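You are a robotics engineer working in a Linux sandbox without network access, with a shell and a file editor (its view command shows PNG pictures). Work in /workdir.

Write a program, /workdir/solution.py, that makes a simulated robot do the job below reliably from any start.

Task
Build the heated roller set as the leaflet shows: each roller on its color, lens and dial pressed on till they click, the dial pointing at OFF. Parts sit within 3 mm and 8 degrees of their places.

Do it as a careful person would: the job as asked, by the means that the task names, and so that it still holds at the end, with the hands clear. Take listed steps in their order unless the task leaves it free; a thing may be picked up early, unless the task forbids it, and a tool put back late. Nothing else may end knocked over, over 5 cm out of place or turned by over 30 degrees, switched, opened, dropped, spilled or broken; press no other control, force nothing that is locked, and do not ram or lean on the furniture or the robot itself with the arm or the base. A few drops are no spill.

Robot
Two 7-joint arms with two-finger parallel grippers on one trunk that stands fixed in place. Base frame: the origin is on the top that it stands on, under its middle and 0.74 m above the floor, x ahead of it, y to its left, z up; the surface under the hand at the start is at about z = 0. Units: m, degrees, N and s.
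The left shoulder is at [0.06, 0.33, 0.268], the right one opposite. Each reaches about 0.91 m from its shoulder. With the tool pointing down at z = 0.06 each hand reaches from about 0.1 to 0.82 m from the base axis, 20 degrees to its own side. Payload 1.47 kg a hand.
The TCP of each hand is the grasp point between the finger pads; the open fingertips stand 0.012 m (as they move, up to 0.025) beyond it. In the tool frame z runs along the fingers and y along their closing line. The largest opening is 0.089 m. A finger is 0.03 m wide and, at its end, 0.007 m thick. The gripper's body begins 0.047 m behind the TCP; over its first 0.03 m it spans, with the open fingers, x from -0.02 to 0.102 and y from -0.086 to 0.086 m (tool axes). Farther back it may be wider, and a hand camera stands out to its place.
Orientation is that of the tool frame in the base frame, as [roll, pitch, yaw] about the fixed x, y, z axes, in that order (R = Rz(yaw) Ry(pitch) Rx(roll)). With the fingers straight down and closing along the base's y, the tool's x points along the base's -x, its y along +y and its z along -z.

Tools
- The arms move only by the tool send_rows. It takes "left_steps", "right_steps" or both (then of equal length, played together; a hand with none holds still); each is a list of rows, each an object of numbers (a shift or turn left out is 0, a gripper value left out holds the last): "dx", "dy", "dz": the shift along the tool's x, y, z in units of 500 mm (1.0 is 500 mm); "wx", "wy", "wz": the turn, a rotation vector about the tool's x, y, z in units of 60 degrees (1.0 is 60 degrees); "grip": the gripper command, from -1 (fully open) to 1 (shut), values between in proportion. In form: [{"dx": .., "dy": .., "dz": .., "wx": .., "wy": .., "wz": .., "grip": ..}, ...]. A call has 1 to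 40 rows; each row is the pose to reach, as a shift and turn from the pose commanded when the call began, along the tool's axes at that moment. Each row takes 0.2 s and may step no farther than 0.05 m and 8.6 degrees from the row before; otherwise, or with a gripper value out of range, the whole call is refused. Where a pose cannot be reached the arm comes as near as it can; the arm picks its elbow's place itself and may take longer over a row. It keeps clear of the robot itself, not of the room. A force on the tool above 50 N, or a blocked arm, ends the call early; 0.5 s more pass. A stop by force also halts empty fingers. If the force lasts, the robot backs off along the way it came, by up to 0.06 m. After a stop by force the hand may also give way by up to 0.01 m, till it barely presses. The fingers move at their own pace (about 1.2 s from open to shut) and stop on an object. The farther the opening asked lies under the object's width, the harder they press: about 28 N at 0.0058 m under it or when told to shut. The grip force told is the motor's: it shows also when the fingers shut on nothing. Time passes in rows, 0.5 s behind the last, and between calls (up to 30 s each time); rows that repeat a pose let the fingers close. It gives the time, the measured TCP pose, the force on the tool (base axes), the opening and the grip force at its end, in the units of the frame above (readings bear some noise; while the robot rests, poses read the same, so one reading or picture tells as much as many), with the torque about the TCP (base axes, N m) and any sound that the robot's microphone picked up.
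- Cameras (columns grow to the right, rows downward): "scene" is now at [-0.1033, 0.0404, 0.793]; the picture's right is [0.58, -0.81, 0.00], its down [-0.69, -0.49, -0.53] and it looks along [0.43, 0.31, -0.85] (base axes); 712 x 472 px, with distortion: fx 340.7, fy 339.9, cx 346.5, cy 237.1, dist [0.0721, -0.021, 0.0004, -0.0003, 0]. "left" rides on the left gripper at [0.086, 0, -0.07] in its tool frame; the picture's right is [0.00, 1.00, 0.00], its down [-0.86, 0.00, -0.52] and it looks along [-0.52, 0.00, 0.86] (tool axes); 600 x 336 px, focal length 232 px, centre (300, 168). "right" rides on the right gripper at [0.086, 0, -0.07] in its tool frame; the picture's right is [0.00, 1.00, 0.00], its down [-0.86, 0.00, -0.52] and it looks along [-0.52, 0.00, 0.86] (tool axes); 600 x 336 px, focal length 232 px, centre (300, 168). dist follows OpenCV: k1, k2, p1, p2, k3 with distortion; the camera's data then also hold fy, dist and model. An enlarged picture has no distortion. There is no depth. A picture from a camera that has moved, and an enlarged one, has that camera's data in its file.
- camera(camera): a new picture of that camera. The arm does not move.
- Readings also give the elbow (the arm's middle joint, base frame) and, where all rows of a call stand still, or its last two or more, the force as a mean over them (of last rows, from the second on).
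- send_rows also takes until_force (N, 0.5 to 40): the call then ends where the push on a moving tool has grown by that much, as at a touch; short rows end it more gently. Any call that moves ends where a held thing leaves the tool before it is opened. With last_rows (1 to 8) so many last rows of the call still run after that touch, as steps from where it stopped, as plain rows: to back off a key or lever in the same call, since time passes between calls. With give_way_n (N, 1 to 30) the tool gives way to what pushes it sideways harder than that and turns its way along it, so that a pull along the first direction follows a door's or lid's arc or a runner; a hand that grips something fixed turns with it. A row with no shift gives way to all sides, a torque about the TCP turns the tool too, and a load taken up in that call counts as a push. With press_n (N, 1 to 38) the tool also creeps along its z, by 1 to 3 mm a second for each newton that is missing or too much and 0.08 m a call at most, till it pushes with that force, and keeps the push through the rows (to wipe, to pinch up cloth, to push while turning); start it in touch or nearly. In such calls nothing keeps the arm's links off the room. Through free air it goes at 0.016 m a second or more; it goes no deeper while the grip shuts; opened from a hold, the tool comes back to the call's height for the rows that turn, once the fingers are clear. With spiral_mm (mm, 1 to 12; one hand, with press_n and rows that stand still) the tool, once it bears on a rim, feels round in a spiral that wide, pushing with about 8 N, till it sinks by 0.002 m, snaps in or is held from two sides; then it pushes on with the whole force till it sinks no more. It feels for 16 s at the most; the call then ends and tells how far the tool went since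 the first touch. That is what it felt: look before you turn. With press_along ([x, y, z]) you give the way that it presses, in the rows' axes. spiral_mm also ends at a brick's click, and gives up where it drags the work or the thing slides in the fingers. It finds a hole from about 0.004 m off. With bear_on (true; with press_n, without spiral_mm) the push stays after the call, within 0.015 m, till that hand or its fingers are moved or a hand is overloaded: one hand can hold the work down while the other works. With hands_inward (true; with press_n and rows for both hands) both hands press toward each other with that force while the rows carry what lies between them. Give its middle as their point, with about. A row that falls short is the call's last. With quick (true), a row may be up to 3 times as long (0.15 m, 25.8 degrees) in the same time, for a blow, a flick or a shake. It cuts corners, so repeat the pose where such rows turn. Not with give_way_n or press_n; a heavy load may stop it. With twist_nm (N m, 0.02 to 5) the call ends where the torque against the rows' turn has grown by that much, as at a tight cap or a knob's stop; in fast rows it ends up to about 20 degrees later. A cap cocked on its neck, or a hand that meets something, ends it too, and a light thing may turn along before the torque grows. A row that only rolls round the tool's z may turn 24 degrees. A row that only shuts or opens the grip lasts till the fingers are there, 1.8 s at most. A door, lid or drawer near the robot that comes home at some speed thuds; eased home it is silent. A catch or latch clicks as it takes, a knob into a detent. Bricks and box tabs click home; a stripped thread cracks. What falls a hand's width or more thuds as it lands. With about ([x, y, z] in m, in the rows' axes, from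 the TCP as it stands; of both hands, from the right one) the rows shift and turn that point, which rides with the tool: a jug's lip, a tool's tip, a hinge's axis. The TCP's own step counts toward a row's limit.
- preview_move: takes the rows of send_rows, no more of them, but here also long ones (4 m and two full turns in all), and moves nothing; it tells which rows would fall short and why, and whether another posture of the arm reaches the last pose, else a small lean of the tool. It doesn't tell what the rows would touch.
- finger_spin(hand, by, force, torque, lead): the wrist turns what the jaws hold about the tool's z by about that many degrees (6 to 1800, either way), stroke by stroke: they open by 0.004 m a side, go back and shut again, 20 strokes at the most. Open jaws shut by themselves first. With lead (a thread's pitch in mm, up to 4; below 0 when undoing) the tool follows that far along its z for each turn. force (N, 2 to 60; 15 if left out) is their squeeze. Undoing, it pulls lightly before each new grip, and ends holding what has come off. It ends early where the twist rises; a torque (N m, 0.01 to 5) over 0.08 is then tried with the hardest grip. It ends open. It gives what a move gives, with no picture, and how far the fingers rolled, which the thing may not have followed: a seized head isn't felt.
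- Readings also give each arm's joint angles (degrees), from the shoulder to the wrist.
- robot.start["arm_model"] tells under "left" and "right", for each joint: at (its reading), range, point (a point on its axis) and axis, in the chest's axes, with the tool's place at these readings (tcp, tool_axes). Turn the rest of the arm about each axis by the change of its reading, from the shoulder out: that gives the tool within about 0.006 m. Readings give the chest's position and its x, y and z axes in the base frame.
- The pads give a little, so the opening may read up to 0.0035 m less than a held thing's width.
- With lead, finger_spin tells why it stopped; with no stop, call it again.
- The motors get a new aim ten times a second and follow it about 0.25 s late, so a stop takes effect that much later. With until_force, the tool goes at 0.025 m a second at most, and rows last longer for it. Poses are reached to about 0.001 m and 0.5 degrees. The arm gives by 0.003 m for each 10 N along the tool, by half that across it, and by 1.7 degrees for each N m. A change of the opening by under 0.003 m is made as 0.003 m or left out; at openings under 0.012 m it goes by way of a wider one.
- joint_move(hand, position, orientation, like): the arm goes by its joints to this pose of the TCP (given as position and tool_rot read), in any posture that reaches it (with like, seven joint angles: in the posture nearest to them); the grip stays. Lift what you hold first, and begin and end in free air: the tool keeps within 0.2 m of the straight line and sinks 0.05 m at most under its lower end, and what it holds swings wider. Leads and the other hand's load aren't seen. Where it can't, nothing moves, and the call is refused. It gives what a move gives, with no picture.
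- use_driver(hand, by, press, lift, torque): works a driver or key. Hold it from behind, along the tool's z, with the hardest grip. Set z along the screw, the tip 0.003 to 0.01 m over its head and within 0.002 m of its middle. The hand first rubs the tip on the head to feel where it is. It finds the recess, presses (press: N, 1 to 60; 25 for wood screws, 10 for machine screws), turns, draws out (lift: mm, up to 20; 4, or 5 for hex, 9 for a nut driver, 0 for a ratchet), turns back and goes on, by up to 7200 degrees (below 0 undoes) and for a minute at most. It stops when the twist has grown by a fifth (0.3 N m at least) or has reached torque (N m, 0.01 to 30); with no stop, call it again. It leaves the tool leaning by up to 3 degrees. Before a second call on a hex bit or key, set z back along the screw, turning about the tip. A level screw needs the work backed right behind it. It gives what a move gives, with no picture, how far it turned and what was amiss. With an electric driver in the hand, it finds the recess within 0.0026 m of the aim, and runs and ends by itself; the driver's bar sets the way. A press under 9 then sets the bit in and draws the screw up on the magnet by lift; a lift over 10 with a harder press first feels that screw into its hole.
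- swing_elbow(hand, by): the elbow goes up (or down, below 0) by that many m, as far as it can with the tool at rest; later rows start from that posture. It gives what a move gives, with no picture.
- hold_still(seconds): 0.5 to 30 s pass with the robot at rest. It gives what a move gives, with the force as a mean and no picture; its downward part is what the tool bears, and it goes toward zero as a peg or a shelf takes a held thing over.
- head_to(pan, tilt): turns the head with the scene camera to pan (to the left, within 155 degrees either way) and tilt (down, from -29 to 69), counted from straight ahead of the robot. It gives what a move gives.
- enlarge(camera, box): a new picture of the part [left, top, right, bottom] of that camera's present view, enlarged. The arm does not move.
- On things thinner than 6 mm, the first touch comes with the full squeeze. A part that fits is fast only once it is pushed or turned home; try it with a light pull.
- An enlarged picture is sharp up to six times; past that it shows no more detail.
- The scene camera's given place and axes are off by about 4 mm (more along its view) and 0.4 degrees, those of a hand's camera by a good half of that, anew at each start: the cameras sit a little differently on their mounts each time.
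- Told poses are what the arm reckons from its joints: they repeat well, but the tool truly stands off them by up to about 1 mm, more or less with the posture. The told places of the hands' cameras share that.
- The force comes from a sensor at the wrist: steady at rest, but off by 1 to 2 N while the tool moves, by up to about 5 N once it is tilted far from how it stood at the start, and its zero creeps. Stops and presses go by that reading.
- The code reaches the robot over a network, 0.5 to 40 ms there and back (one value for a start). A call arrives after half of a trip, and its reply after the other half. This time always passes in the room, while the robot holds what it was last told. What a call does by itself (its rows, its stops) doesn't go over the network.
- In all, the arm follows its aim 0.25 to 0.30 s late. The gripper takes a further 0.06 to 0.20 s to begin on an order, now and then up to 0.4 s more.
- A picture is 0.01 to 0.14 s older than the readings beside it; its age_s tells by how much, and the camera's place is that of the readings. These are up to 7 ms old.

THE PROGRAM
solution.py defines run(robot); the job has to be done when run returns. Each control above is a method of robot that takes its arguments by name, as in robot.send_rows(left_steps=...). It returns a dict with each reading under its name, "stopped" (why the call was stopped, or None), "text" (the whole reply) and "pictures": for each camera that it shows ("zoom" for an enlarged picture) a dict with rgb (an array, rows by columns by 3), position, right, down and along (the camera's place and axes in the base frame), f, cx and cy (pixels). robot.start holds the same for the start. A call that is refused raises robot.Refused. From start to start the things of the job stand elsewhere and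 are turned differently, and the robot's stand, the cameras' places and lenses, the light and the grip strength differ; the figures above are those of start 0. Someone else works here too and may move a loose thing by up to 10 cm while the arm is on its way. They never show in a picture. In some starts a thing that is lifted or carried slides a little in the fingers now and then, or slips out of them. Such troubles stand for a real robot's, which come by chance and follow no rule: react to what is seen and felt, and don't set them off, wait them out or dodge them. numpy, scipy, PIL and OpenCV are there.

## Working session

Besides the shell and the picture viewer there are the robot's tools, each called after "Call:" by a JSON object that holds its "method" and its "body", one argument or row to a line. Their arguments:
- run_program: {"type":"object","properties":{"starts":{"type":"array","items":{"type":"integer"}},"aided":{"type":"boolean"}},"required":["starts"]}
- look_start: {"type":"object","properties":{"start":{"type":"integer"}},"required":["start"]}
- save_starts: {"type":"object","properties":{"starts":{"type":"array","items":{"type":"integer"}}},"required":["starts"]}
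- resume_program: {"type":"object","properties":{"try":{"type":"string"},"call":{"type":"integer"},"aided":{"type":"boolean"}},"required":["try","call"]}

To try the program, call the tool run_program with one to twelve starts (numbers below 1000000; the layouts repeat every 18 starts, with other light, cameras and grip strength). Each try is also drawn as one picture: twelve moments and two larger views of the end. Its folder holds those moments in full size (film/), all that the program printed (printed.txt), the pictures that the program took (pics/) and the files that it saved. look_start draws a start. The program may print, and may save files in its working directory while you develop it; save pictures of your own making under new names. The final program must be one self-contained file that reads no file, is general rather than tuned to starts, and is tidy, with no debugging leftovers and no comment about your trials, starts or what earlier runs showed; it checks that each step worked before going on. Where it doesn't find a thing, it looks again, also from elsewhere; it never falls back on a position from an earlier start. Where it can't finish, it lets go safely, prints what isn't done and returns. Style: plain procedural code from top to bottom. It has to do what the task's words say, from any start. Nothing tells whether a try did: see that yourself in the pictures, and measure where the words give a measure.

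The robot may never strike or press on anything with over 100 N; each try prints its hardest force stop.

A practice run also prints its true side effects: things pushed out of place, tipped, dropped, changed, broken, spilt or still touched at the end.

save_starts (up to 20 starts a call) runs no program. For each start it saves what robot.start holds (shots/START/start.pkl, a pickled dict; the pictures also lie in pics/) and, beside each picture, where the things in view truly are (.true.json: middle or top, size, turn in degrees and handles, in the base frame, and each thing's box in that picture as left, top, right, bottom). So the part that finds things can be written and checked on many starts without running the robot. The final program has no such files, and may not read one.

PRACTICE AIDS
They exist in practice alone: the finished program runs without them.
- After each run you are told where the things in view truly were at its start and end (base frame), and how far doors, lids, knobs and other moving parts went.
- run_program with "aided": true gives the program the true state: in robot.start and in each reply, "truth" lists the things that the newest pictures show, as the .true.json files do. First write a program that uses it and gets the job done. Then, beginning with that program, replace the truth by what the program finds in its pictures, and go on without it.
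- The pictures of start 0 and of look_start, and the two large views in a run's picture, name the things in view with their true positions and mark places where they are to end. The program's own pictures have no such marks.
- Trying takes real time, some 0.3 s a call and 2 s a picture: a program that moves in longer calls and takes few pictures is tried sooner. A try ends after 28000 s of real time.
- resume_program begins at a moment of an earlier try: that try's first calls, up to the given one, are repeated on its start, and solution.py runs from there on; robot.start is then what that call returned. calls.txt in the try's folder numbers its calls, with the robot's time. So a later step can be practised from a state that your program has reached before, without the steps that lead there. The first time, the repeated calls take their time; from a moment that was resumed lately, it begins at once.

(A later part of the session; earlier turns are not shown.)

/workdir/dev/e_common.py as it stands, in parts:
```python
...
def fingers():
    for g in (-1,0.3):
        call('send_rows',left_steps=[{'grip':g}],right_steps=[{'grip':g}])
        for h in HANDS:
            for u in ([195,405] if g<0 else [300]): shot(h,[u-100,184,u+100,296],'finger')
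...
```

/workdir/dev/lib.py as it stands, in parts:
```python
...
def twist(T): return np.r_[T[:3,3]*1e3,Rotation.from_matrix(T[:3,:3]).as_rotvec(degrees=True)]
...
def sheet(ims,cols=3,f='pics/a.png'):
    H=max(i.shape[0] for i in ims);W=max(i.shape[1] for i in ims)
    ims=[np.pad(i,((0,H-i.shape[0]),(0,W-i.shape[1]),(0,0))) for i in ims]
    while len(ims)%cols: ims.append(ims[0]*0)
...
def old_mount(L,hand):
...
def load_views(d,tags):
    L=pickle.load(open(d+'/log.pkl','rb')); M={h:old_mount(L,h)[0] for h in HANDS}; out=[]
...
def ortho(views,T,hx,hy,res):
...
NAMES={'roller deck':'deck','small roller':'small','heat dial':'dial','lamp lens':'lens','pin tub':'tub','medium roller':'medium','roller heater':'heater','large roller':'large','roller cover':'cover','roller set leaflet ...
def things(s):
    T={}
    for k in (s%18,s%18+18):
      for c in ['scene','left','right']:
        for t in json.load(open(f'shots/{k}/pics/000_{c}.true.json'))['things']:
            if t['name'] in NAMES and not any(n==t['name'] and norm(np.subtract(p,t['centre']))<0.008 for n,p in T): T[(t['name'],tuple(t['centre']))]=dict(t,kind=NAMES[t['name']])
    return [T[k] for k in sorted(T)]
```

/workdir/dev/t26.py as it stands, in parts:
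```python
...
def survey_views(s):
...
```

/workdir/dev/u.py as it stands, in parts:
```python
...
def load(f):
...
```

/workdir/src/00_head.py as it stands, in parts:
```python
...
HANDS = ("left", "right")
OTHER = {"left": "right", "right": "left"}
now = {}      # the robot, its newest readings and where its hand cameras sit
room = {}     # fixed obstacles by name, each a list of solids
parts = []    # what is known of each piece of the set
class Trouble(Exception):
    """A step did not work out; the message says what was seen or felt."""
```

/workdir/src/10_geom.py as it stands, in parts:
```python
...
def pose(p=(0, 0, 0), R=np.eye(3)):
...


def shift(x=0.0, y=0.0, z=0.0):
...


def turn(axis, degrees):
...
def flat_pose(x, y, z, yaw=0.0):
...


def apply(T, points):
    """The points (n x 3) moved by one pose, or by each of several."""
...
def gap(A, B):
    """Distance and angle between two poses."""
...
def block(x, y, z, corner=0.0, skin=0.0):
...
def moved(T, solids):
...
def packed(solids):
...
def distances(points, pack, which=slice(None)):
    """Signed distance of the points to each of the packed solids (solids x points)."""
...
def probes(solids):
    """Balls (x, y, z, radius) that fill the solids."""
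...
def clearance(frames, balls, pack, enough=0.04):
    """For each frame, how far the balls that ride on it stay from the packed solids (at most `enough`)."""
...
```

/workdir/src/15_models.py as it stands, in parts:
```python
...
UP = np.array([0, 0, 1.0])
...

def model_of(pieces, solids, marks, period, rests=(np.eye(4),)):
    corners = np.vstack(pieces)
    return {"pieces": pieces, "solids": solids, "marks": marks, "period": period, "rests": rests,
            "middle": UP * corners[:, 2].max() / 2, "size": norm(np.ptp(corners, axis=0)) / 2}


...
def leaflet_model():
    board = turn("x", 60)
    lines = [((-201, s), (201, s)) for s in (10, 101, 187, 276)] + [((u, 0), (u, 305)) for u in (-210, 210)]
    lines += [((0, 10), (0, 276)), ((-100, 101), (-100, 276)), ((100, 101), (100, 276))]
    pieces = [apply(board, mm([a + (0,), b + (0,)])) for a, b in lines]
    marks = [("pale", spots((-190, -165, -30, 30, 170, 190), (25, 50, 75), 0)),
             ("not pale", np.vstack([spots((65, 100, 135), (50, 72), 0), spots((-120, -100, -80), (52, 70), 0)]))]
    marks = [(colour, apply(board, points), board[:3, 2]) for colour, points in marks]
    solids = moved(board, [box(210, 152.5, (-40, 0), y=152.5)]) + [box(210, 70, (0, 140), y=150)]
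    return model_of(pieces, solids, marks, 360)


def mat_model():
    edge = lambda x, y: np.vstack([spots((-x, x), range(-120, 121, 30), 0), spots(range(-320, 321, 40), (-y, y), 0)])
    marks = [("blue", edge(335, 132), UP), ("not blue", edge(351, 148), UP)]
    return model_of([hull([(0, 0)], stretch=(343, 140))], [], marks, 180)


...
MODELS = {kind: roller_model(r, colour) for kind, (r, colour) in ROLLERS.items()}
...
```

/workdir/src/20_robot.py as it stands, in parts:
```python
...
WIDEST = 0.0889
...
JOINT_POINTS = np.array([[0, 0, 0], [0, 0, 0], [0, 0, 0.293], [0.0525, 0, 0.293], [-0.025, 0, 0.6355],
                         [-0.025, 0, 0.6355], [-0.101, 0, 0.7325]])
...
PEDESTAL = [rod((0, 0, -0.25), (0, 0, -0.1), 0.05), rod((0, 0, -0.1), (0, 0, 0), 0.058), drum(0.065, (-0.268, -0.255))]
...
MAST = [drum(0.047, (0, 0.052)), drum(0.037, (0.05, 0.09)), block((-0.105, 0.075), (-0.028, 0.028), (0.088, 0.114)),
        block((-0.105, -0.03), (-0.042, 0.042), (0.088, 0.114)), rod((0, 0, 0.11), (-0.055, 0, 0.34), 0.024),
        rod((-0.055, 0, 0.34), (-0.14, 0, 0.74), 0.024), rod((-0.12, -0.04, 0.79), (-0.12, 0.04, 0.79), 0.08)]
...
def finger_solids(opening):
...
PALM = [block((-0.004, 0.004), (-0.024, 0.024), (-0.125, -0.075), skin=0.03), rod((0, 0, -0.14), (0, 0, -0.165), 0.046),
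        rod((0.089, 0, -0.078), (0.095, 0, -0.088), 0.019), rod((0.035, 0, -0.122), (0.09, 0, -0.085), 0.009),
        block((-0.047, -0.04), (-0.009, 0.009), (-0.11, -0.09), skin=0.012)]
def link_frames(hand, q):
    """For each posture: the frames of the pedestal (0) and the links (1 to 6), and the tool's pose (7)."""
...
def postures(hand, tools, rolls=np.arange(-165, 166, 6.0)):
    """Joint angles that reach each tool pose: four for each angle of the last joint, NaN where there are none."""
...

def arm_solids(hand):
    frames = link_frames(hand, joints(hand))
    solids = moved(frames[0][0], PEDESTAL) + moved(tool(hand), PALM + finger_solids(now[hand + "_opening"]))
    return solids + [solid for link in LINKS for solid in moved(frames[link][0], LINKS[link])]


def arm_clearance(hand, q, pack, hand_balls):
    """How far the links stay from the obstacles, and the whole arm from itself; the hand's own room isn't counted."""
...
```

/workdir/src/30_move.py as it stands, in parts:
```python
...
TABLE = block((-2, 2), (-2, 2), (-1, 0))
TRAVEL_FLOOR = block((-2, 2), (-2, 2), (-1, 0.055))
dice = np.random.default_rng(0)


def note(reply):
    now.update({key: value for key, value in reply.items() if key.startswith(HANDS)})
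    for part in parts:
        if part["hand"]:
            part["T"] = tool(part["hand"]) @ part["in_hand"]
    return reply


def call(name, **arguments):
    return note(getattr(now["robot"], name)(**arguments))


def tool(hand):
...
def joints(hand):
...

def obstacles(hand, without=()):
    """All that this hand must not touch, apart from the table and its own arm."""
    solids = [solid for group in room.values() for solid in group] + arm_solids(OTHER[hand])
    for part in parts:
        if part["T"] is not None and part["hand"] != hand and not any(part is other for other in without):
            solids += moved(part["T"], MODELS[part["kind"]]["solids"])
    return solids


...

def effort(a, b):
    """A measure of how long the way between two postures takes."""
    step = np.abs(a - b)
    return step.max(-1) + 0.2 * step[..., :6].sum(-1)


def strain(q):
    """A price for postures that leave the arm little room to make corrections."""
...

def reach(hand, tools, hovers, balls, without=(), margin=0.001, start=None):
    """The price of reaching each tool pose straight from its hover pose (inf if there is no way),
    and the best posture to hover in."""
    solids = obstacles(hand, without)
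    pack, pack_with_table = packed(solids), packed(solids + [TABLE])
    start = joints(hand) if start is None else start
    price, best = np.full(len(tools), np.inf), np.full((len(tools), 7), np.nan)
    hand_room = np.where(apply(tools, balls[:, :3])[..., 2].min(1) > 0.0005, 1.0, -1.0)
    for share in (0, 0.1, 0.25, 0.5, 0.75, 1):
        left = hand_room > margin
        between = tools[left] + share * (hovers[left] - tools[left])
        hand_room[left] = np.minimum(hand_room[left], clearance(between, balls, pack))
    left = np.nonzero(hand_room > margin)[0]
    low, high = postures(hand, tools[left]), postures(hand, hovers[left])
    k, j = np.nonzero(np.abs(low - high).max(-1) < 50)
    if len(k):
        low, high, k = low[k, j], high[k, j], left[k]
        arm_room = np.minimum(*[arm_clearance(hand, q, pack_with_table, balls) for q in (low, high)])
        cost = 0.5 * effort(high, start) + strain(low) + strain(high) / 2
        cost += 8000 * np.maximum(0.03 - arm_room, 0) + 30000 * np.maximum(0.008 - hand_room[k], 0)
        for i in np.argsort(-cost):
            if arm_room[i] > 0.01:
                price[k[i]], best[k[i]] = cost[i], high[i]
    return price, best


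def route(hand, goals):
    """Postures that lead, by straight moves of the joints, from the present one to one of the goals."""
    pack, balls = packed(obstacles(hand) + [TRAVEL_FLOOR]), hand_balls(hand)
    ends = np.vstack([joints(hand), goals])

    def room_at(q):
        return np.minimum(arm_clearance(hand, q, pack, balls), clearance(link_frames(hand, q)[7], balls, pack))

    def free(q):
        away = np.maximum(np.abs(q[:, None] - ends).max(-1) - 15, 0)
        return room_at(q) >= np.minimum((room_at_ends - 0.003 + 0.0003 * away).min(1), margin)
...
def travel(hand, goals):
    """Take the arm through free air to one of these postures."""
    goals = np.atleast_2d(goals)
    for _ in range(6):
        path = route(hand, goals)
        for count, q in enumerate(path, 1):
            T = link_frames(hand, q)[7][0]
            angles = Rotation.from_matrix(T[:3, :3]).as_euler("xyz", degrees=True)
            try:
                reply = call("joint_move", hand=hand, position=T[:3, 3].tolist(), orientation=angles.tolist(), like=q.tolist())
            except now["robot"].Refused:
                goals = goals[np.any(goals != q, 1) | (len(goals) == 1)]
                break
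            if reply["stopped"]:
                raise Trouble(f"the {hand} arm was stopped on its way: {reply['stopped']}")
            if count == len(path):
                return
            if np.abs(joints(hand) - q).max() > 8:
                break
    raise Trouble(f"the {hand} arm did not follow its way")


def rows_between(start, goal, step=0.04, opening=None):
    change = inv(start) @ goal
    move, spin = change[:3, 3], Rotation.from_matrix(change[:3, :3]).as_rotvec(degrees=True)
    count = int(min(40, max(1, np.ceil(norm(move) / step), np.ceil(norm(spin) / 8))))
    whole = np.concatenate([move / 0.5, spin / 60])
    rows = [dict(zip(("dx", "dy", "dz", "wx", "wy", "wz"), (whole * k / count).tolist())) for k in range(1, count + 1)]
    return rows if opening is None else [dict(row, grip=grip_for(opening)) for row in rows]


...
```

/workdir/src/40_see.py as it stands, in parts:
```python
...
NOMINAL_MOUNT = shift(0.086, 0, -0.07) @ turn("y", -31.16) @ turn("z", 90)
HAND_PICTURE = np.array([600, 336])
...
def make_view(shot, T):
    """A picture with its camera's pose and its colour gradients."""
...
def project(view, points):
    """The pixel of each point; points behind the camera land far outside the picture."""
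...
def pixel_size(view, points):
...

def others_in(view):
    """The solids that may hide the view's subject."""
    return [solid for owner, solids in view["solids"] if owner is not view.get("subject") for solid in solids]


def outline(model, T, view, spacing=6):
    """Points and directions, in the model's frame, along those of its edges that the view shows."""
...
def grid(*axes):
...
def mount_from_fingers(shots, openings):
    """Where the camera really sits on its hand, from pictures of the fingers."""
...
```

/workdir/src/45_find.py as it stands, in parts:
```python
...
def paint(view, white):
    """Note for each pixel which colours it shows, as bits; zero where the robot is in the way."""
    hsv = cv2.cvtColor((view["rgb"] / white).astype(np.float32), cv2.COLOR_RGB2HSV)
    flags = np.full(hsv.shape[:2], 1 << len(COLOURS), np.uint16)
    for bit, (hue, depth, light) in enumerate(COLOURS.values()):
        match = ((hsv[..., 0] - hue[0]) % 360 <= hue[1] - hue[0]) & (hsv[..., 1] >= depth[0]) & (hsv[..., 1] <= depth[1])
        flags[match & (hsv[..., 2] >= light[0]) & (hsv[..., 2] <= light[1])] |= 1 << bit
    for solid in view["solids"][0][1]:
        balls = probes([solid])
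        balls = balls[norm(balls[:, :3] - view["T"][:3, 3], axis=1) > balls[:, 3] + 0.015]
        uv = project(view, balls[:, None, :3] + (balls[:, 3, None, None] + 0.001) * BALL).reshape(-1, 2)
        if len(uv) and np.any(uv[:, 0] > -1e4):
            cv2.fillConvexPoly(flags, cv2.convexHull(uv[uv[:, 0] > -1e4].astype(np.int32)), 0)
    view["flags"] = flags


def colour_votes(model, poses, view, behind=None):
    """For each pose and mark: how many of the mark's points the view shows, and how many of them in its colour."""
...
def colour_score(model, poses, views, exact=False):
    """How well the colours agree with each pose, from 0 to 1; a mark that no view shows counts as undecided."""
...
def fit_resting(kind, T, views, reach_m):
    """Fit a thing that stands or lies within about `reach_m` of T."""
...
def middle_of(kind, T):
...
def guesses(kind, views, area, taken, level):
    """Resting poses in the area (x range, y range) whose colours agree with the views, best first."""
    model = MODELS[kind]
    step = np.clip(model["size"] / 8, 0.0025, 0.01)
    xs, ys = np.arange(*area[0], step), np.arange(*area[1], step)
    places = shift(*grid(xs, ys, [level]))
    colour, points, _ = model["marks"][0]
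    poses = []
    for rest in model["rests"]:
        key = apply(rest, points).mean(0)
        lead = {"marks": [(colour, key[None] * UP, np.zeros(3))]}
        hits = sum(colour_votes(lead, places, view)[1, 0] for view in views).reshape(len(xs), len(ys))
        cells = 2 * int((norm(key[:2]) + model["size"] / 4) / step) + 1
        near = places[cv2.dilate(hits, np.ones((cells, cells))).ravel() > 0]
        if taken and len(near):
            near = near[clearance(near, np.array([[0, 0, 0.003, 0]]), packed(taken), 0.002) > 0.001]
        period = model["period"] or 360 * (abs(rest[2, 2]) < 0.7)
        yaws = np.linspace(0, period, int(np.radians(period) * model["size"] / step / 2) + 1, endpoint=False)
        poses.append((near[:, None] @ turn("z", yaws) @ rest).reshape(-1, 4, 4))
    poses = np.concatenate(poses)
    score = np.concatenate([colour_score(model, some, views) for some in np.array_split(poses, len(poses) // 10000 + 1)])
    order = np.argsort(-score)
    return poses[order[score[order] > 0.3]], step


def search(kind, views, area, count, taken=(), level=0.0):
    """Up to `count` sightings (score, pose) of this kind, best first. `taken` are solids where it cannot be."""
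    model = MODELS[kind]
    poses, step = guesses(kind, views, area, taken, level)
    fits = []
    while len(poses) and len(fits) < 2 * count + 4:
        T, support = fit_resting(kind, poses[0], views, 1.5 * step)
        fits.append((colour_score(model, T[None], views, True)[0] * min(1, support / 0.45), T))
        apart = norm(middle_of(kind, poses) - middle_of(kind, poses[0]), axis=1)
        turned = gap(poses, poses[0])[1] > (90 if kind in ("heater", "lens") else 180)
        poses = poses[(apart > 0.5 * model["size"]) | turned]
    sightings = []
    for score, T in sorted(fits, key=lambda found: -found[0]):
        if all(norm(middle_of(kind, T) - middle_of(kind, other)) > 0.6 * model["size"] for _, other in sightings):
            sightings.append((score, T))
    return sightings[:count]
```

```bash
cd /workdir && cat > dev/t27.py <<'E'
__name__='x'
exec(open('dev/t26.py').read())
PAL=[(150,60,220),(255,140,0),(0,200,0),(255,120,180),(255,0,0),(60,100,200),(200,170,220),(50,50,50),(240,240,240)]
def classes(v):
    im=np.zeros(v['rgb'].shape,np.uint8); im[v['flags']>0]=(130,130,100)
    for b in reversed(range(9)): im[(v['flags']>>b)&1>0]=PAL[b]
    return im
ims=[]
for s,k in ((1,0),(11,3),(11,2),(17,2)):
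    V=survey_views(s); ims+=[V[k]['rgb'].astype(np.uint8),classes(V[k])]
sheet(ims,2)
for s in (15,4):
    L=pickle.load(open(f'runs/013_start{s}/log.pkl','rb'))
    M,sup=old_mount(L,'left'); print(twist(inv(NOMINAL_MOUNT)@M),sup)
    for t,h,S,c in L:
        if t=='survey':
            now.update(S); print(twist(inv(tool(h)@NOMINAL_MOUNT)@pose(c['position'],np.array([c['right'],c['down'],c['along']]).T)))
E
python dev/t27.py
```

```text
[-3.388  1.582 -2.661  0.028  0.006  0.017] 0.6143187066974596
[-0.645  0.844  0.36  -0.153  0.004 -0.056]
[-0.814  0.704 -0.096 -0.088  0.003  0.035]
[-0.695  0.591  0.213 -0.158 -0.032  0.013]
[-0.263  1.054  0.437 -0.021  0.105  0.031]
[ 1.808  0.606 -2.811 -0.046  0.11   0.096] 0.5901639344262295
[-0.299  1.263  0.297  0.01   0.102  0.027]
[0.148 1.337 0.42  0.004 0.121 0.034]
[0.054 1.724 0.185 0.065 0.045 0.037]
[0.982 0.242 0.299 0.047 0.013 0.007]
```

View /workdir/pics/a.png

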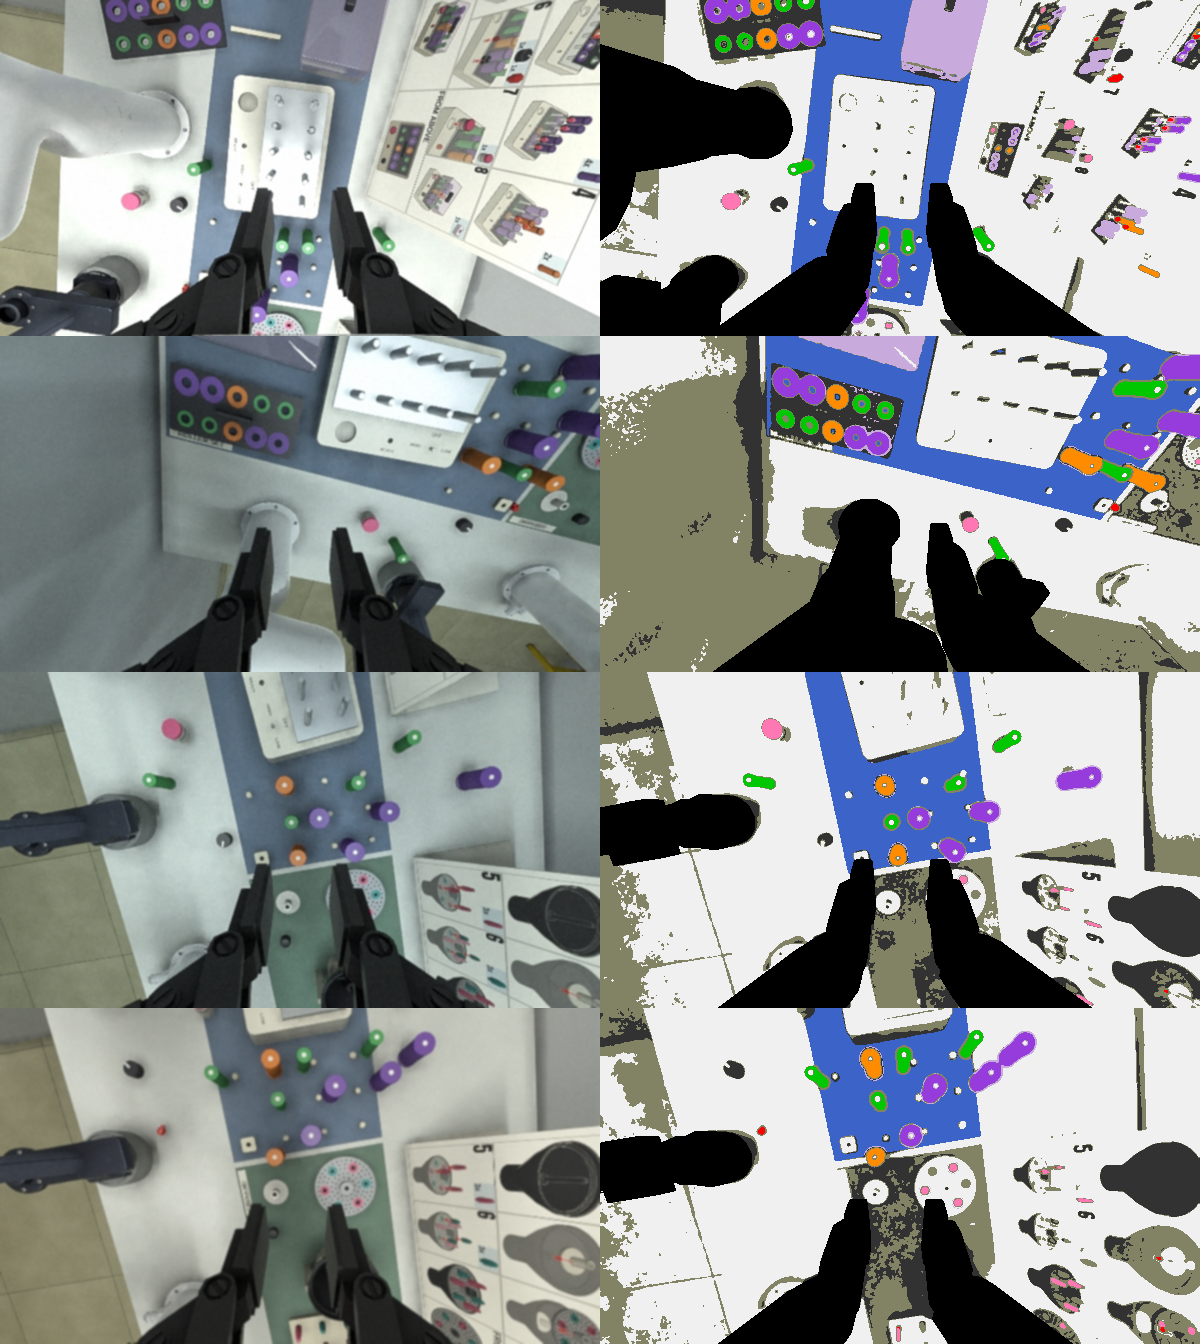

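```bash
cd /workdir && export OMP_NUM_THREADS=1 OPENBLAS_NUM_THREADS=1 && cat > dev/t28.py <<'E'
__name__='x'
exec(open('dev/t26.py').read())
from scipy.optimize import least_squares
for s in (0,1,4,9,11,12,13,15,16,17):
    V=survey_views(s); TH=things(s); obs=[]
    M=inv(V[0]['tool'])@V[0]['T']
    for v in V:
        for t in TH:
            if t['kind'] in ROLLERS:
                T0=flat_pose(*t['centre'][:2],0)
                if len(outline(MODELS[t['kind']],T0,v)[0])<12: continue
                T,sup=fit_resting(t['kind'],T0,[v],0.009)
                if sup>0.35: obs.append((v,apply(T0,[(0,0,0.05)]),project(v,apply(T,[(0,0,0.05)]))))
    piv=inv(M)@shift(0,0,0.01)
    def res(z):
        D=shift(*piv[:3,3])@pose(z[:3]/1e3,Rotation.from_rotvec(z[3:],degrees=True).as_matrix())@shift(*-piv[:3,3])
        return np.concatenate([(project(dict(v,T=v['T']@D),P)-uv)[0] for v,P,uv in obs]+[z[:3]*2])
    r=least_squares(res,np.zeros(6),loss='soft_l1',f_scale=0.4)
    D=shift(*piv[:3,3])@pose(r.x[:3]/1e3,Rotation.from_rotvec(r.x[3:],degrees=True).as_matrix())@shift(*-piv[:3,3])
    print(s,len(obs),r.x,'rms',np.sqrt(np.mean(res(np.zeros(6))**2)).round(2),np.sqrt(np.mean(r.fun**2)).round(2),'mount',twist(inv(NOMINAL_MOUNT)@M@D))
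E
python dev/t28.py
```

```text
0 33 [-0.01  -0.049  0.2    0.004  0.008 -0.097] rms 0.29 0.21 mount [ 1.563 -2.954 -4.507 -0.005  0.062  0.009]
1 31 [ 0.045 -0.006 -0.019  0.17  -0.053  0.128] rms 0.49 0.27 mount [-0.995  2.783 -1.246  0.187 -0.01   0.31 ]
4 34 [-0.027  0.074 -0.091 -0.299  0.166  0.014] rms 0.88 0.28 mount [ 1.455  0.077 -2.741 -0.345  0.276  0.111]
9 34 [ 1.196 -0.309  0.488  0.075 -0.129 -0.132] rms 0.67 0.56 mount [-1.639 -0.314  2.274  0.105 -0.067 -0.1  ]
11 30 [-0.032 -0.038  0.016 -0.156 -0.212  0.105] rms 1.0 0.26 mount [-0.499 -0.069 -0.862 -0.175 -0.189  0.108]
12 36 [ 0.021 -0.014 -0.067  0.137  0.029  0.013] rms 0.43 0.21 mount [ 1.971  0.883 -0.873  0.205  0.063 -0.064]
13 36 [ 0.091 -0.038  0.168  0.073  0.223 -0.03 ] rms 0.84 0.46 mount [-2.6    1.934  4.38   0.096  0.349 -0.174]
15 31 [-0.172  0.136 -0.993 -0.295 -0.506  0.49 ] rms 1.94 0.81 mount [-2.274  1.101 -3.519 -0.267 -0.501  0.506]
16 34 [ 0.007  0.102  0.161 -0.053 -0.146  0.151] rms 0.58 0.26 mount [ 1.027  1.393  1.419 -0.019 -0.062  0.27 ]
17 31 [-0.168  0.062 -0.522 -0.115 -0.004  0.011] rms 0.43 0.3 mount [ 1.42  -1.744 -0.565 -0.096  0.04  -0.078]
```

```bash
cd /workdir && python - <<'E'
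import re
def sub(f,a,b,n=1):
    s=open(f).read(); assert a in s,(f,a); open(f,'w').write(s.replace(a,b) if n==0 else s.replace(a,b,n))
M='src/15_models.py'
sub(M,'''    edge = lambda x, y: np.vstack([spots((-x, x), range(-120, 121, 30), 0), spots(range(-320, 321, 40), (-y, y), 0)])
    marks = [("blue", edge(335, 132), UP), ("not blue", edge(351, 148), UP)]
''','''    marks = [(colour, points, UP) for colour, x, y in (("blue", 334, 131), ("not blue", 352, 149))
             for points in (spots(range(-320, 321, 40), (-y, y), 0), *(spots((end,), range(-120, 121, 20), 0) for end in (x, -x)))]
''')
sub(M,'''def model_of(pieces, solids, marks, period, rests=(np.eye(4),)):''','''def model_of(pieces, solids, marks, period, rests=(np.eye(4),), yaws=None):''')
sub(M,'''"period": period, "rests": rests,''','''"period": period, "rests": rests, "yaws": yaws,''')
sub(M,'''    return model_of(pieces, solids, marks, 360)


def mat''','''    return model_of(pieces, solids, marks, 360, yaws=np.arange(-114, -65, 3))


def mat''')
sub(M,'''[], marks, 180)''','''[], marks, 180, yaws=np.arange(-96, -83, 2))''')
F='src/45_find.py'
sub(F,'''        poses.append((near[:, None] @ turn("z", yaws) @ rest)''','''        yaws = yaws if model["yaws"] is None else model["yaws"]
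        poses.append((near[:, None] @ turn("z", yaws) @ rest)''')
sub(F,'''        turned = gap(poses, poses[0])[1] > (90 if kind in ("heater", "lens") else 180)
''','''        axis = 0 if kind == "heater" else 2
        turned = poses[:, :3, axis] @ poses[0, :3, axis] < 0.3
''')
sub(F,'2 * count + 4','3 * count + 3')
R='src/20_robot.py'
sub(R,'''def arm_solids(hand):
    frames = link_frames(hand, joints(hand))
    solids = moved(frames[0][0], PEDESTAL) + moved(tool(hand), PALM + finger_solids(now[hand + "_opening"]))
''','''def arm_solids(hand, q=None):
    """The arm as it stands, or as it would in the posture q."""
    frames = link_frames(hand, joints(hand) if q is None else q)
    T = tool(hand) if q is None else frames[7][0]
    solids = moved(frames[0][0], PEDESTAL) + moved(T, PALM + finger_solids(now[hand + "_opening"]))
''')
V='src/30_move.py'
s=open(V).read()
a=s.index('def note('); b=s.index('def call(')
s=s[:a]+'''def note(reply):
    """Keep the readings of a reply, and let held and seated parts follow what carries them."""
    now.update({key: value for key, value in reply.items() if key.startswith(HANDS)})
    for part in parts:
        if part["hand"]:
            part["T"] = tool(part["hand"]) @ part["in_hand"]
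        elif part["seated"]:
            part["T"] = parts[0]["T"] @ part["seat"]
    return reply


'''+s[b:]
a=s.index('def obstacles('); b=s.index('def effort(')
s=s[:a]+'''def held_by(hand):
    return next((part for part in parts if part["hand"] == hand), None)


def solids_of(part):
    return moved(part["T"], MODELS[part["kind"]]["solids"])


def things(without=()):
    """The solids of the room and of all parts whose place is known."""
    known = [part for part in parts if part["T"] is not None and not any(part is other for other in without)]
    return [solid for group in list(room.values()) + list(map(solids_of, known)) for solid in group]


def hand_balls(hand):
    part = held_by(hand)
    load = moved(part["in_hand"], MODELS[part["kind"]]["solids"]) if part else []
    return probes(PALM + finger_solids(now[hand + "_opening"]) + load)


'''+s[b:]
a=s.index('def reach('); b=s.index('def route(')
s=s[:a]+'''def reach(hand, tools, back, opening, part=None, cargo=(), margin=0.001, other=None):
    """The price of reaching each tool pose straight from `back` (a shift) away, inf where there is no way, and the
    best posture to hover in. The hand may touch the part, and the links must keep off the cargo. The other arm
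    counts as parked unless its solids are given."""
    solids = things([part]) + (other or arm_solids(OTHER[hand], PARKED[OTHER[hand]]))
    balls, pack = probes(PALM + finger_solids(opening)), packed(solids)
    price, best = np.full(len(tools), np.inf), np.full((len(tools), 7), np.nan)
    left = np.nonzero(apply(tools, balls[:, :3])[..., 2].min(1) > 0.0005)[0]
    hand_room = np.ones(len(tools))
    for share in (0, 0.1, 0.25, 0.5, 0.75, 1):
        free = clearance(pose(share * np.asarray(back)) @ tools[left], balls, pack)
        hand_room[left] = np.minimum(hand_room[left], free if share else 1)
        left = left[free > margin]
    low, high = postures(hand, tools[left]), postures(hand, pose(back) @ tools[left])
    k, j = np.nonzero(np.abs(low - high).max(-1) < 50)
    low, high, k = low[k, j], high[k, j], left[k]
    cost = 0.4 * effort(high, joints(hand)) + strain(low) + strain(high) / 2 + 30000 * np.maximum(0.008 - hand_room[k], 0)
    pack = packed(solids + list(cargo) + [TABLE])
    for some in np.array_split(np.argsort(cost), len(k) // 150 + 1):
        some = some[cost[some] < price[k[some]]]
        if len(some):
            arm_room = np.minimum(*[arm_clearance(hand, q[some], pack, balls) for q in (low, high)])
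            total = np.where(arm_room > 0.008, cost[some] + 8000 * np.maximum(0.03 - arm_room, 0), np.inf)
            for i, value in zip(some, total):
                if value < price[k[i]]:
                    price[k[i]], best[k[i]] = value, high[i]
    return price, best


'''+s[b:]
s=s.replace("pack, balls = packed(obstacles(hand) + [TRAVEL_FLOOR]), hand_balls(hand)","pack, balls = packed(things([held_by(hand)]) + arm_solids(OTHER[hand]) + [TRAVEL_FLOOR]), hand_balls(hand)")
s=s.replace('''dice = np''','''PARKED = {"left": np.array([0, -65, 0, 125, 0, 95, 0.0]), "right": np.array([-15, -50, 0, 125, 0, 90, 0.0])}
dice = np''')
s=s.replace('''            if reply["stopped"]:
                raise Trouble(f"the {hand} arm was stopped on its way: {reply['stopped']}")
            if count == len(path):
                return
''','''            check_hold(hand, reply)
            if reply["stopped"]:
                raise Trouble(f"the {hand} arm was stopped on its way: {reply['stopped']}")
            if count == len(path):
                return check_hold(hand, call("hold_still", seconds=0.5))
''')
a=s.index('def rows_between(')
s=s[:a]+'''def go(hand, goal):
    """Travel to a posture, after parking the other arm unless it holds something."""
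    other = OTHER[hand]
    if not held_by(other) and np.abs(joints(other) - PARKED[other])[:6].max() > 6:
        travel(other, np.append(PARKED[other][:6], np.clip(joints(other)[6], -90, 90)))
    travel(hand, goal)


def check_hold(hand, reply):
    """Notice it when the held part has left the fingers."""
    part = held_by(hand)
    if part and now[hand + "_opening"] < max(part["width"] - 0.007, 0.0012):
        part.update(hand=None, last=part["T"], T=None)
        raise Trouble(f"the {part['name']} is no longer between the fingers")
    return reply


def rows_between(start, goal, step=0.04):
    change = inv(start) @ goal
    move, spin = change[:3, 3], Rotation.from_matrix(change[:3, :3]).as_rotvec(degrees=True)
    count = int(min(40, max(1, np.ceil(norm(move) / step), np.ceil(norm(spin) / 6))))
    whole = np.concatenate([move / 0.5, spin / 60])
    return [dict(zip(("dx", "dy", "dz", "wx", "wy", "wz"), (whole * k / count).tolist())) for k in range(1, count + 1)]


def slide(hand, goal, step=0.02, **options):
    """Move the tool in a straight line."""
    return check_hold(hand, call("send_rows", **{hand + "_steps": rows_between(tool(hand), goal, step)}, **options))


def set_opening(hand, opening):
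    return call("send_rows", **{hand + "_steps": [{"grip": float(np.clip(1 - 2 * opening / WIDEST, -1, 1))}]})


'''
open(V,'w').write(s)
E
cat > src/50_look.py <<'E'
# ---------------------------------------------------------------------------
# Looking at the table
# ---------------------------------------------------------------------------

SURE = 0.6                                   # the least score of a sighting that is believed
TABLE_AREA = ((0.0, 0.76), (-0.4, 0.7))
OVERVIEWS = [((0.33, 0.36), 90, 0), ((0.2, 0.3), 0, 20), ((0.33, 0.17), 90, 0), ((0.33, -0.03), 90, 0)]
MORE_VIEWS = [((0.45, 0.42), -90, 10), ((0.5, 0.05), 180, 15), ((0.12, 0.1), 0, 25), ((0.1, 0.52), -20, 30),
              ((0.3, -0.22), 90, 10), ((0.62, -0.03), 170, 25), ((0.35, 0.55), -110, 25), ((0.1, -0.15), 20, 25)]


def zoom(hand, left, top, right, bottom):
    return now["robot"].enlarge(camera=hand, box=[int(left), int(top), int(right), int(bottom)])["pictures"]["zoom"]


def calibrate(hand):
    """Find where the hand's camera really sits, by the fingers that it sees."""
    shots, openings = [], []
    for opening, columns in ((WIDEST, ((75, 235), (365, 525))), (0.031, ((220, 380),))):
        set_opening(hand, opening)
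        openings.append(now[hand + "_opening"])
        shots += [zoom(hand, left, 184, right, 296) for left, right in columns]
    mount, support = mount_from_fingers(shots, openings)
    now[hand + " mount"] = mount if support > 0.25 else NOMINAL_MOUNT


def look(hand, subject=None, focus=None, radius=0.03):
    """The view of the hand's camera, and an enlarged one round the focus if one is given."""
    T = tool(hand) @ now[hand + " mount"]
    views = [make_view(now["robot"].camera(camera=hand)["pictures"][hand], T)]
    rgb = views[0]["rgb"]
    if hand + " tint" not in now:
        darkest = rgb.min(2)
        now[hand + " tint"] = np.median(rgb[(darkest > np.percentile(darkest, 70)) & (rgb.max(2) < 250)], 0)
    whites = [now[hand + " tint"] * np.percentile((rgb / now[hand + " tint"]).min(2), 90)]
    if focus is not None:
        half = np.clip(radius / pixel_size(views[0], focus), 28, 110) * HAND_PICTURE / HAND_PICTURE[1]
        centre = np.clip(project(views[0], focus), half, HAND_PICTURE - half)
        (left, top), (right, bottom) = (centre - half).astype(int), (centre + half).astype(int)
        views.append(make_view(zoom(hand, left, top, right, bottom), T))
        whites.append(whites[0] * views[1]["rgb"].mean() / rgb[top:bottom, left:right].mean())
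    for view, white in zip(views, whites):
        view["robot"] = arm_solids("left") + arm_solids("right") + MAST
        paint(view, white)
    return about(views, subject)


def about(views, subject):
    """The views, told what may hide the subject in them."""
    others = [part for part in parts if part["T"] is not None and part is not subject and part["kind"] != "cover"]
    solids = room.get("leaflet", []) + [solid for part in others for solid in solids_of(part)]
    for view in views:
        view["solids"] = view["robot"] + solids
    return views


def viewpoint(point, sides, leans, distances, hands=HANDS):
    """Bring a free hand's camera to look at the point from one of these sides; gives the hand, or None."""
    side, lean, distance = grid(sides, leans, distances)
    cameras = flat_pose(*point, side) @ turn("y", lean) @ shift(z=distance) @ turn("y", 188) @ turn("z", -90)
    offers = []
    for hand in hands:
        price, q = reach(hand, cameras @ inv(NOMINAL_MOUNT), (0, 0, 0), now[hand + "_opening"], held_by(hand), margin=0.02)
        price += 2 * np.abs(lean - leans[0]) + 1000 * np.abs(distance - distances[0]) + 100 * (hand == "right")
        offers.append((price.min(), hand, q[np.argmin(price)]))
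    for price, hand, q in sorted(offers, key=lambda offer: offer[0]):
        if price < np.inf:
            try:
                go(hand, q)
                return hand
            except Trouble as trouble:
                print(trouble)


def overview(point, side, lean):
    hand = viewpoint((*point, 0), side + np.array([0, 12, -12, 180]), (lean, lean + 12), (0.45, 0.5))
    return look(hand) if hand else []


def near(point, distance):
    return (point[0] - distance, point[0] + distance), (point[1] - distance, point[1] + distance)


def find_missing(views, area):
    """Give each part whose place is not known one of the sightings of its kind."""
    for kind in dict.fromkeys(part["kind"] for part in parts if part["T"] is None):
        missing = [part for part in parts if part["kind"] == kind and part["T"] is None]
        taken = [solid for part in parts if part["T"] is not None and not part["hand"] for solid in solids_of(part)]
        sightings = search(kind, about(views, None), area, len(missing), taken + room.get("leaflet", []))
        for part, (score, T) in zip(missing, sightings):
            if score > SURE:
                part["T"] = T


def lay_out_room(views):
    """Set the walls, the leaflets and the other set beside ours as obstacles. True if they were seen."""
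    mat = search("mat", about(views, None), ((0.15, 0.45), (0.05, 0.45)), 1)
    leaflet = search("leaflet", views, ((0.33, 0.72), (0.0, 0.58)), 1)
    if not (mat and leaflet and mat[0][0] > 0.5 and leaflet[0][0] > SURE):
        return False
    now["mat"] = T = mat[0][1]
    stand = MODELS["leaflet"]["solids"]
    room["leaflet"] = moved(leaflet[0][1], stand) + moved(T @ shift(0.57, 0.17), stand) + moved(T @ shift(0.63, 0.17), stand)
    room["walls"] = moved(T, [block((-2, -0.362), (-2, 2), (-1, 2)), block((-2, 2), (0.41, 2), (-1, 2))])
    room["other set"] = moved(T, [block((0.375, 0.5), (0.0, 0.14), (0, 0.02)), block((0.385, 0.44), (-0.11, -0.04), (0, 0.03)),
                                  block((0.47, 0.9), (-0.1, 0.14), (0, 0.1))])
    return True


def survey():
    """Find the station and all parts from above, keeping high and near the robot until the room is known."""
    room["mast"] = MAST
    room["unknown"] = [block((-2, 2), (0.51, 2), (-1, 2)), block((0.15, 1), (-1, 1), (0, 0.2)), block((0.5, 1), (-1, 1), (0, 0.27))]
    views = [view for spot in OVERVIEWS for view in overview(*spot)]
    for spot in MORE_VIEWS + [None]:
        if "unknown" in room and lay_out_room(views):
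            room["uncertain"] = room.pop("unknown")[1:2]
        if "unknown" not in room:
            find_missing(views, TABLE_AREA)
        if all(part["T"] is not None for part in parts):
            return room.pop("uncertain")
        views += overview(*spot) if spot else []
    raise Trouble("not found: " + ", ".join(part["name"] for part in parts if part["T"] is None))


def in_place(part, views):
    """False if the views show that the part is not where it was thought to be."""
    model = MODELS[part["kind"]]
    seen, right = sum(colour_votes(model, part["T"][None], view, view["solids"]) for view in about(views, part))[..., 0]
    return seen[0] < 0.3 * len(model["marks"][0][1]) or right[0] > 0.3 * seen[0]


def keep_track(views):
    """Follow the loose parts that the views show to have been moved."""
    for part in parts:
        if part["T"] is not None and not part["hand"] and not part["seated"] and not in_place(part, views):
            part.update(last=part["T"], T=None)
            find_missing(views, near(part["last"][:2, 3], 0.13))


def sight(part, views, reach_m):
    """Measure a resting part where it was thought to be, or else near there. True if it was found."""
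    T, support = fit_resting(part["kind"], part["T"], about(views, part), reach_m)
    if support > 0.3 and colour_score(MODELS[part["kind"]], T[None], views, True)[0] > SURE:
        part["T"] = T
    else:
        part.update(last=part["T"], T=None)
        find_missing(views, near(part["last"][:2, 3], 0.13))
    return part["T"] is not None


def inspect(part):
    """Look closely at a small part, and at the pegs and holders round it."""
    point = middle_of(part["kind"], part["T"])
    hand = viewpoint(point, np.arange(0, 360, 30), (5, 20, 35), (0.24, 0.3, 0.38))
    if hand:
        views = look(hand, part, point, 0.045)
        part.update(last=part["T"], T=None)
        find_missing(views, near(point, 0.02))
        find_missing(views, near(point, 0.13))
        for kind in ("holder", "peg"):
            found = search(kind, about(views, None), near(point, 0.06), 3)
            room[kind] = [solid for score, T in found if score > SURE for solid in moved(T, MODELS[kind]["solids"])]


def find_all():
    """Look for lost parts: round where each was last, then over the whole table."""
    lost = [part for part in parts if part["T"] is None]
    spots = [(part["last"][:2, 3], side, 10) for part in lost for side in (90, 0)]
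    views = []
    for spot in spots + OVERVIEWS + MORE_VIEWS:
        if all(part["T"] is not None for part in parts):
            return
        views = views[-3:] + overview(*spot)
        keep_track(views[-1:])
        find_missing(views, near(spot[0], 0.3))
    if any(part["T"] is None for part in parts):
        raise GiveUp("not found again: " + ", ".join(part["name"] for part in parts if part["T"] is None))


E
python - <<'E'
def sub(f,a,b,n=1):
    s=open(f).read(); assert a in s,(f,a); open(f,'w').write(s.replace(a,b) if n==0 else s.replace(a,b,n))
import os; os.chdir('/workdir')
sub('src/40_see.py','''def others_in(view):
    """The solids that may hide the view's subject."""
    return [solid for owner, solids in view["solids"] if owner is not view.get("subject") for solid in solids]


''','')
sub('src/40_see.py','others_in(view)','view["solids"]')
sub('src/45_find.py','others_in(view)','view["solids"]')
sub('src/45_find.py','view["solids"][0][1]','view["robot"]')
sub('src/00_head.py','''    """A step did not work out; the message says what was seen or felt."""
''','''    """A step did not work out; the message says what was seen or felt."""


class GiveUp(Exception):
    """The job cannot be finished."""
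''')
E
python - <<'E'
import os; os.chdir('/workdir')
exec(open('dev/lib.py').read())
for h in HANDS:
    F=link_frames(h,PARKED[h]); print(h,F[7][0][:3,3],F[7][0][:3,2],apply(F[4][0],[JOINT_POINTS[3],JOINT_POINTS[4]]))
print(flat_pose(0,0,0,0)@turn('y',188)@turn('z',-90)); print(turn('y',8)@turn('x',180)@turn('z',90))
E
```

```text
left [0.248 0.33  0.486] [ 0.423  0.    -0.906] [[-0.183  0.33   0.439]
 [ 0.075  0.33   0.678]]
right [ 0.309 -0.397  0.441] [ 0.25  -0.067 -0.966] [[-0.124 -0.281  0.497]
 [ 0.176 -0.361  0.66 ]]
[[-0.    -0.99  -0.139  0.   ]
 [-1.     0.     0.     0.   ]
 [ 0.     0.139 -0.99   0.   ]
 [ 0.     0.     0.     1.   ]]
[[ 0.    -0.99  -0.139  0.   ]
 [-1.    -0.    -0.     0.   ]
 [ 0.     0.139 -0.99   0.   ]
 [ 0.     0.     0.     1.   ]]
```

```bash
cd /workdir && cat > dev/t29.py <<'E'
exec(open('dev/lib.py').read())
for k in range(36):
    for c in ['scene','left','right']:
        for t in json.load(open(f'shots/{k}/pics/000_{c}.true.json'))['things']:
            if t['name'] not in NAMES and k<18: print(k,t['name'],t['centre'],t['size'])
ims=[]
for s in (0,16):
    V=load_views(f'runs/013_start{s}',['survey'])
    for v in (V[2],V[3]):
        im=ortho([v],flat_pose(0.34,0.3,0,-90)@shift(0.5,0,0),0.25,0.2,0.001)
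        for x in range(0,500,50): cv2.line(im,(x,0),(x,8),(255,255,0)); cv2.putText(im,str(x+250),(x,20),0,0.35,(255,255,0))
        for y in range(0,400,50): cv2.line(im,(0,y),(8,y),(255,255,0)); cv2.putText(im,str(200-y),(10,y+4),0,0.35,(255,255,0))
        ims.append(im)
sheet(ims,2)
E
python dev/t29.py
```

```text
4 face plate [0.405, -0.127, 0.011] [0.117, 0.115, 0.022]
4 air baffle [0.27, -0.115, 0.013] [0.048, 0.048, 0.025]
4 face plate [0.405, -0.127, 0.011] [0.117, 0.115, 0.022]
4 air baffle [0.27, -0.115, 0.013] [0.048, 0.048, 0.025]
4 face plate [0.405, -0.127, 0.011] [0.117, 0.115, 0.022]
4 air baffle [0.27, -0.115, 0.013] [0.048, 0.048, 0.025]
9 face plate [0.305, -0.127, 0.011] [0.117, 0.115, 0.022]
9 face plate [0.305, -0.127, 0.011] [0.117, 0.115, 0.022]
9 face plate [0.305, -0.127, 0.011] [0.117, 0.115, 0.022]
13 face plate [0.405, -0.127, 0.011] [0.117, 0.115, 0.022]
13 face plate [0.405, -0.127, 0.011] [0.117, 0.115, 0.022]
13 face plate [0.405, -0.127, 0.011] [0.117, 0.115, 0.022]
```

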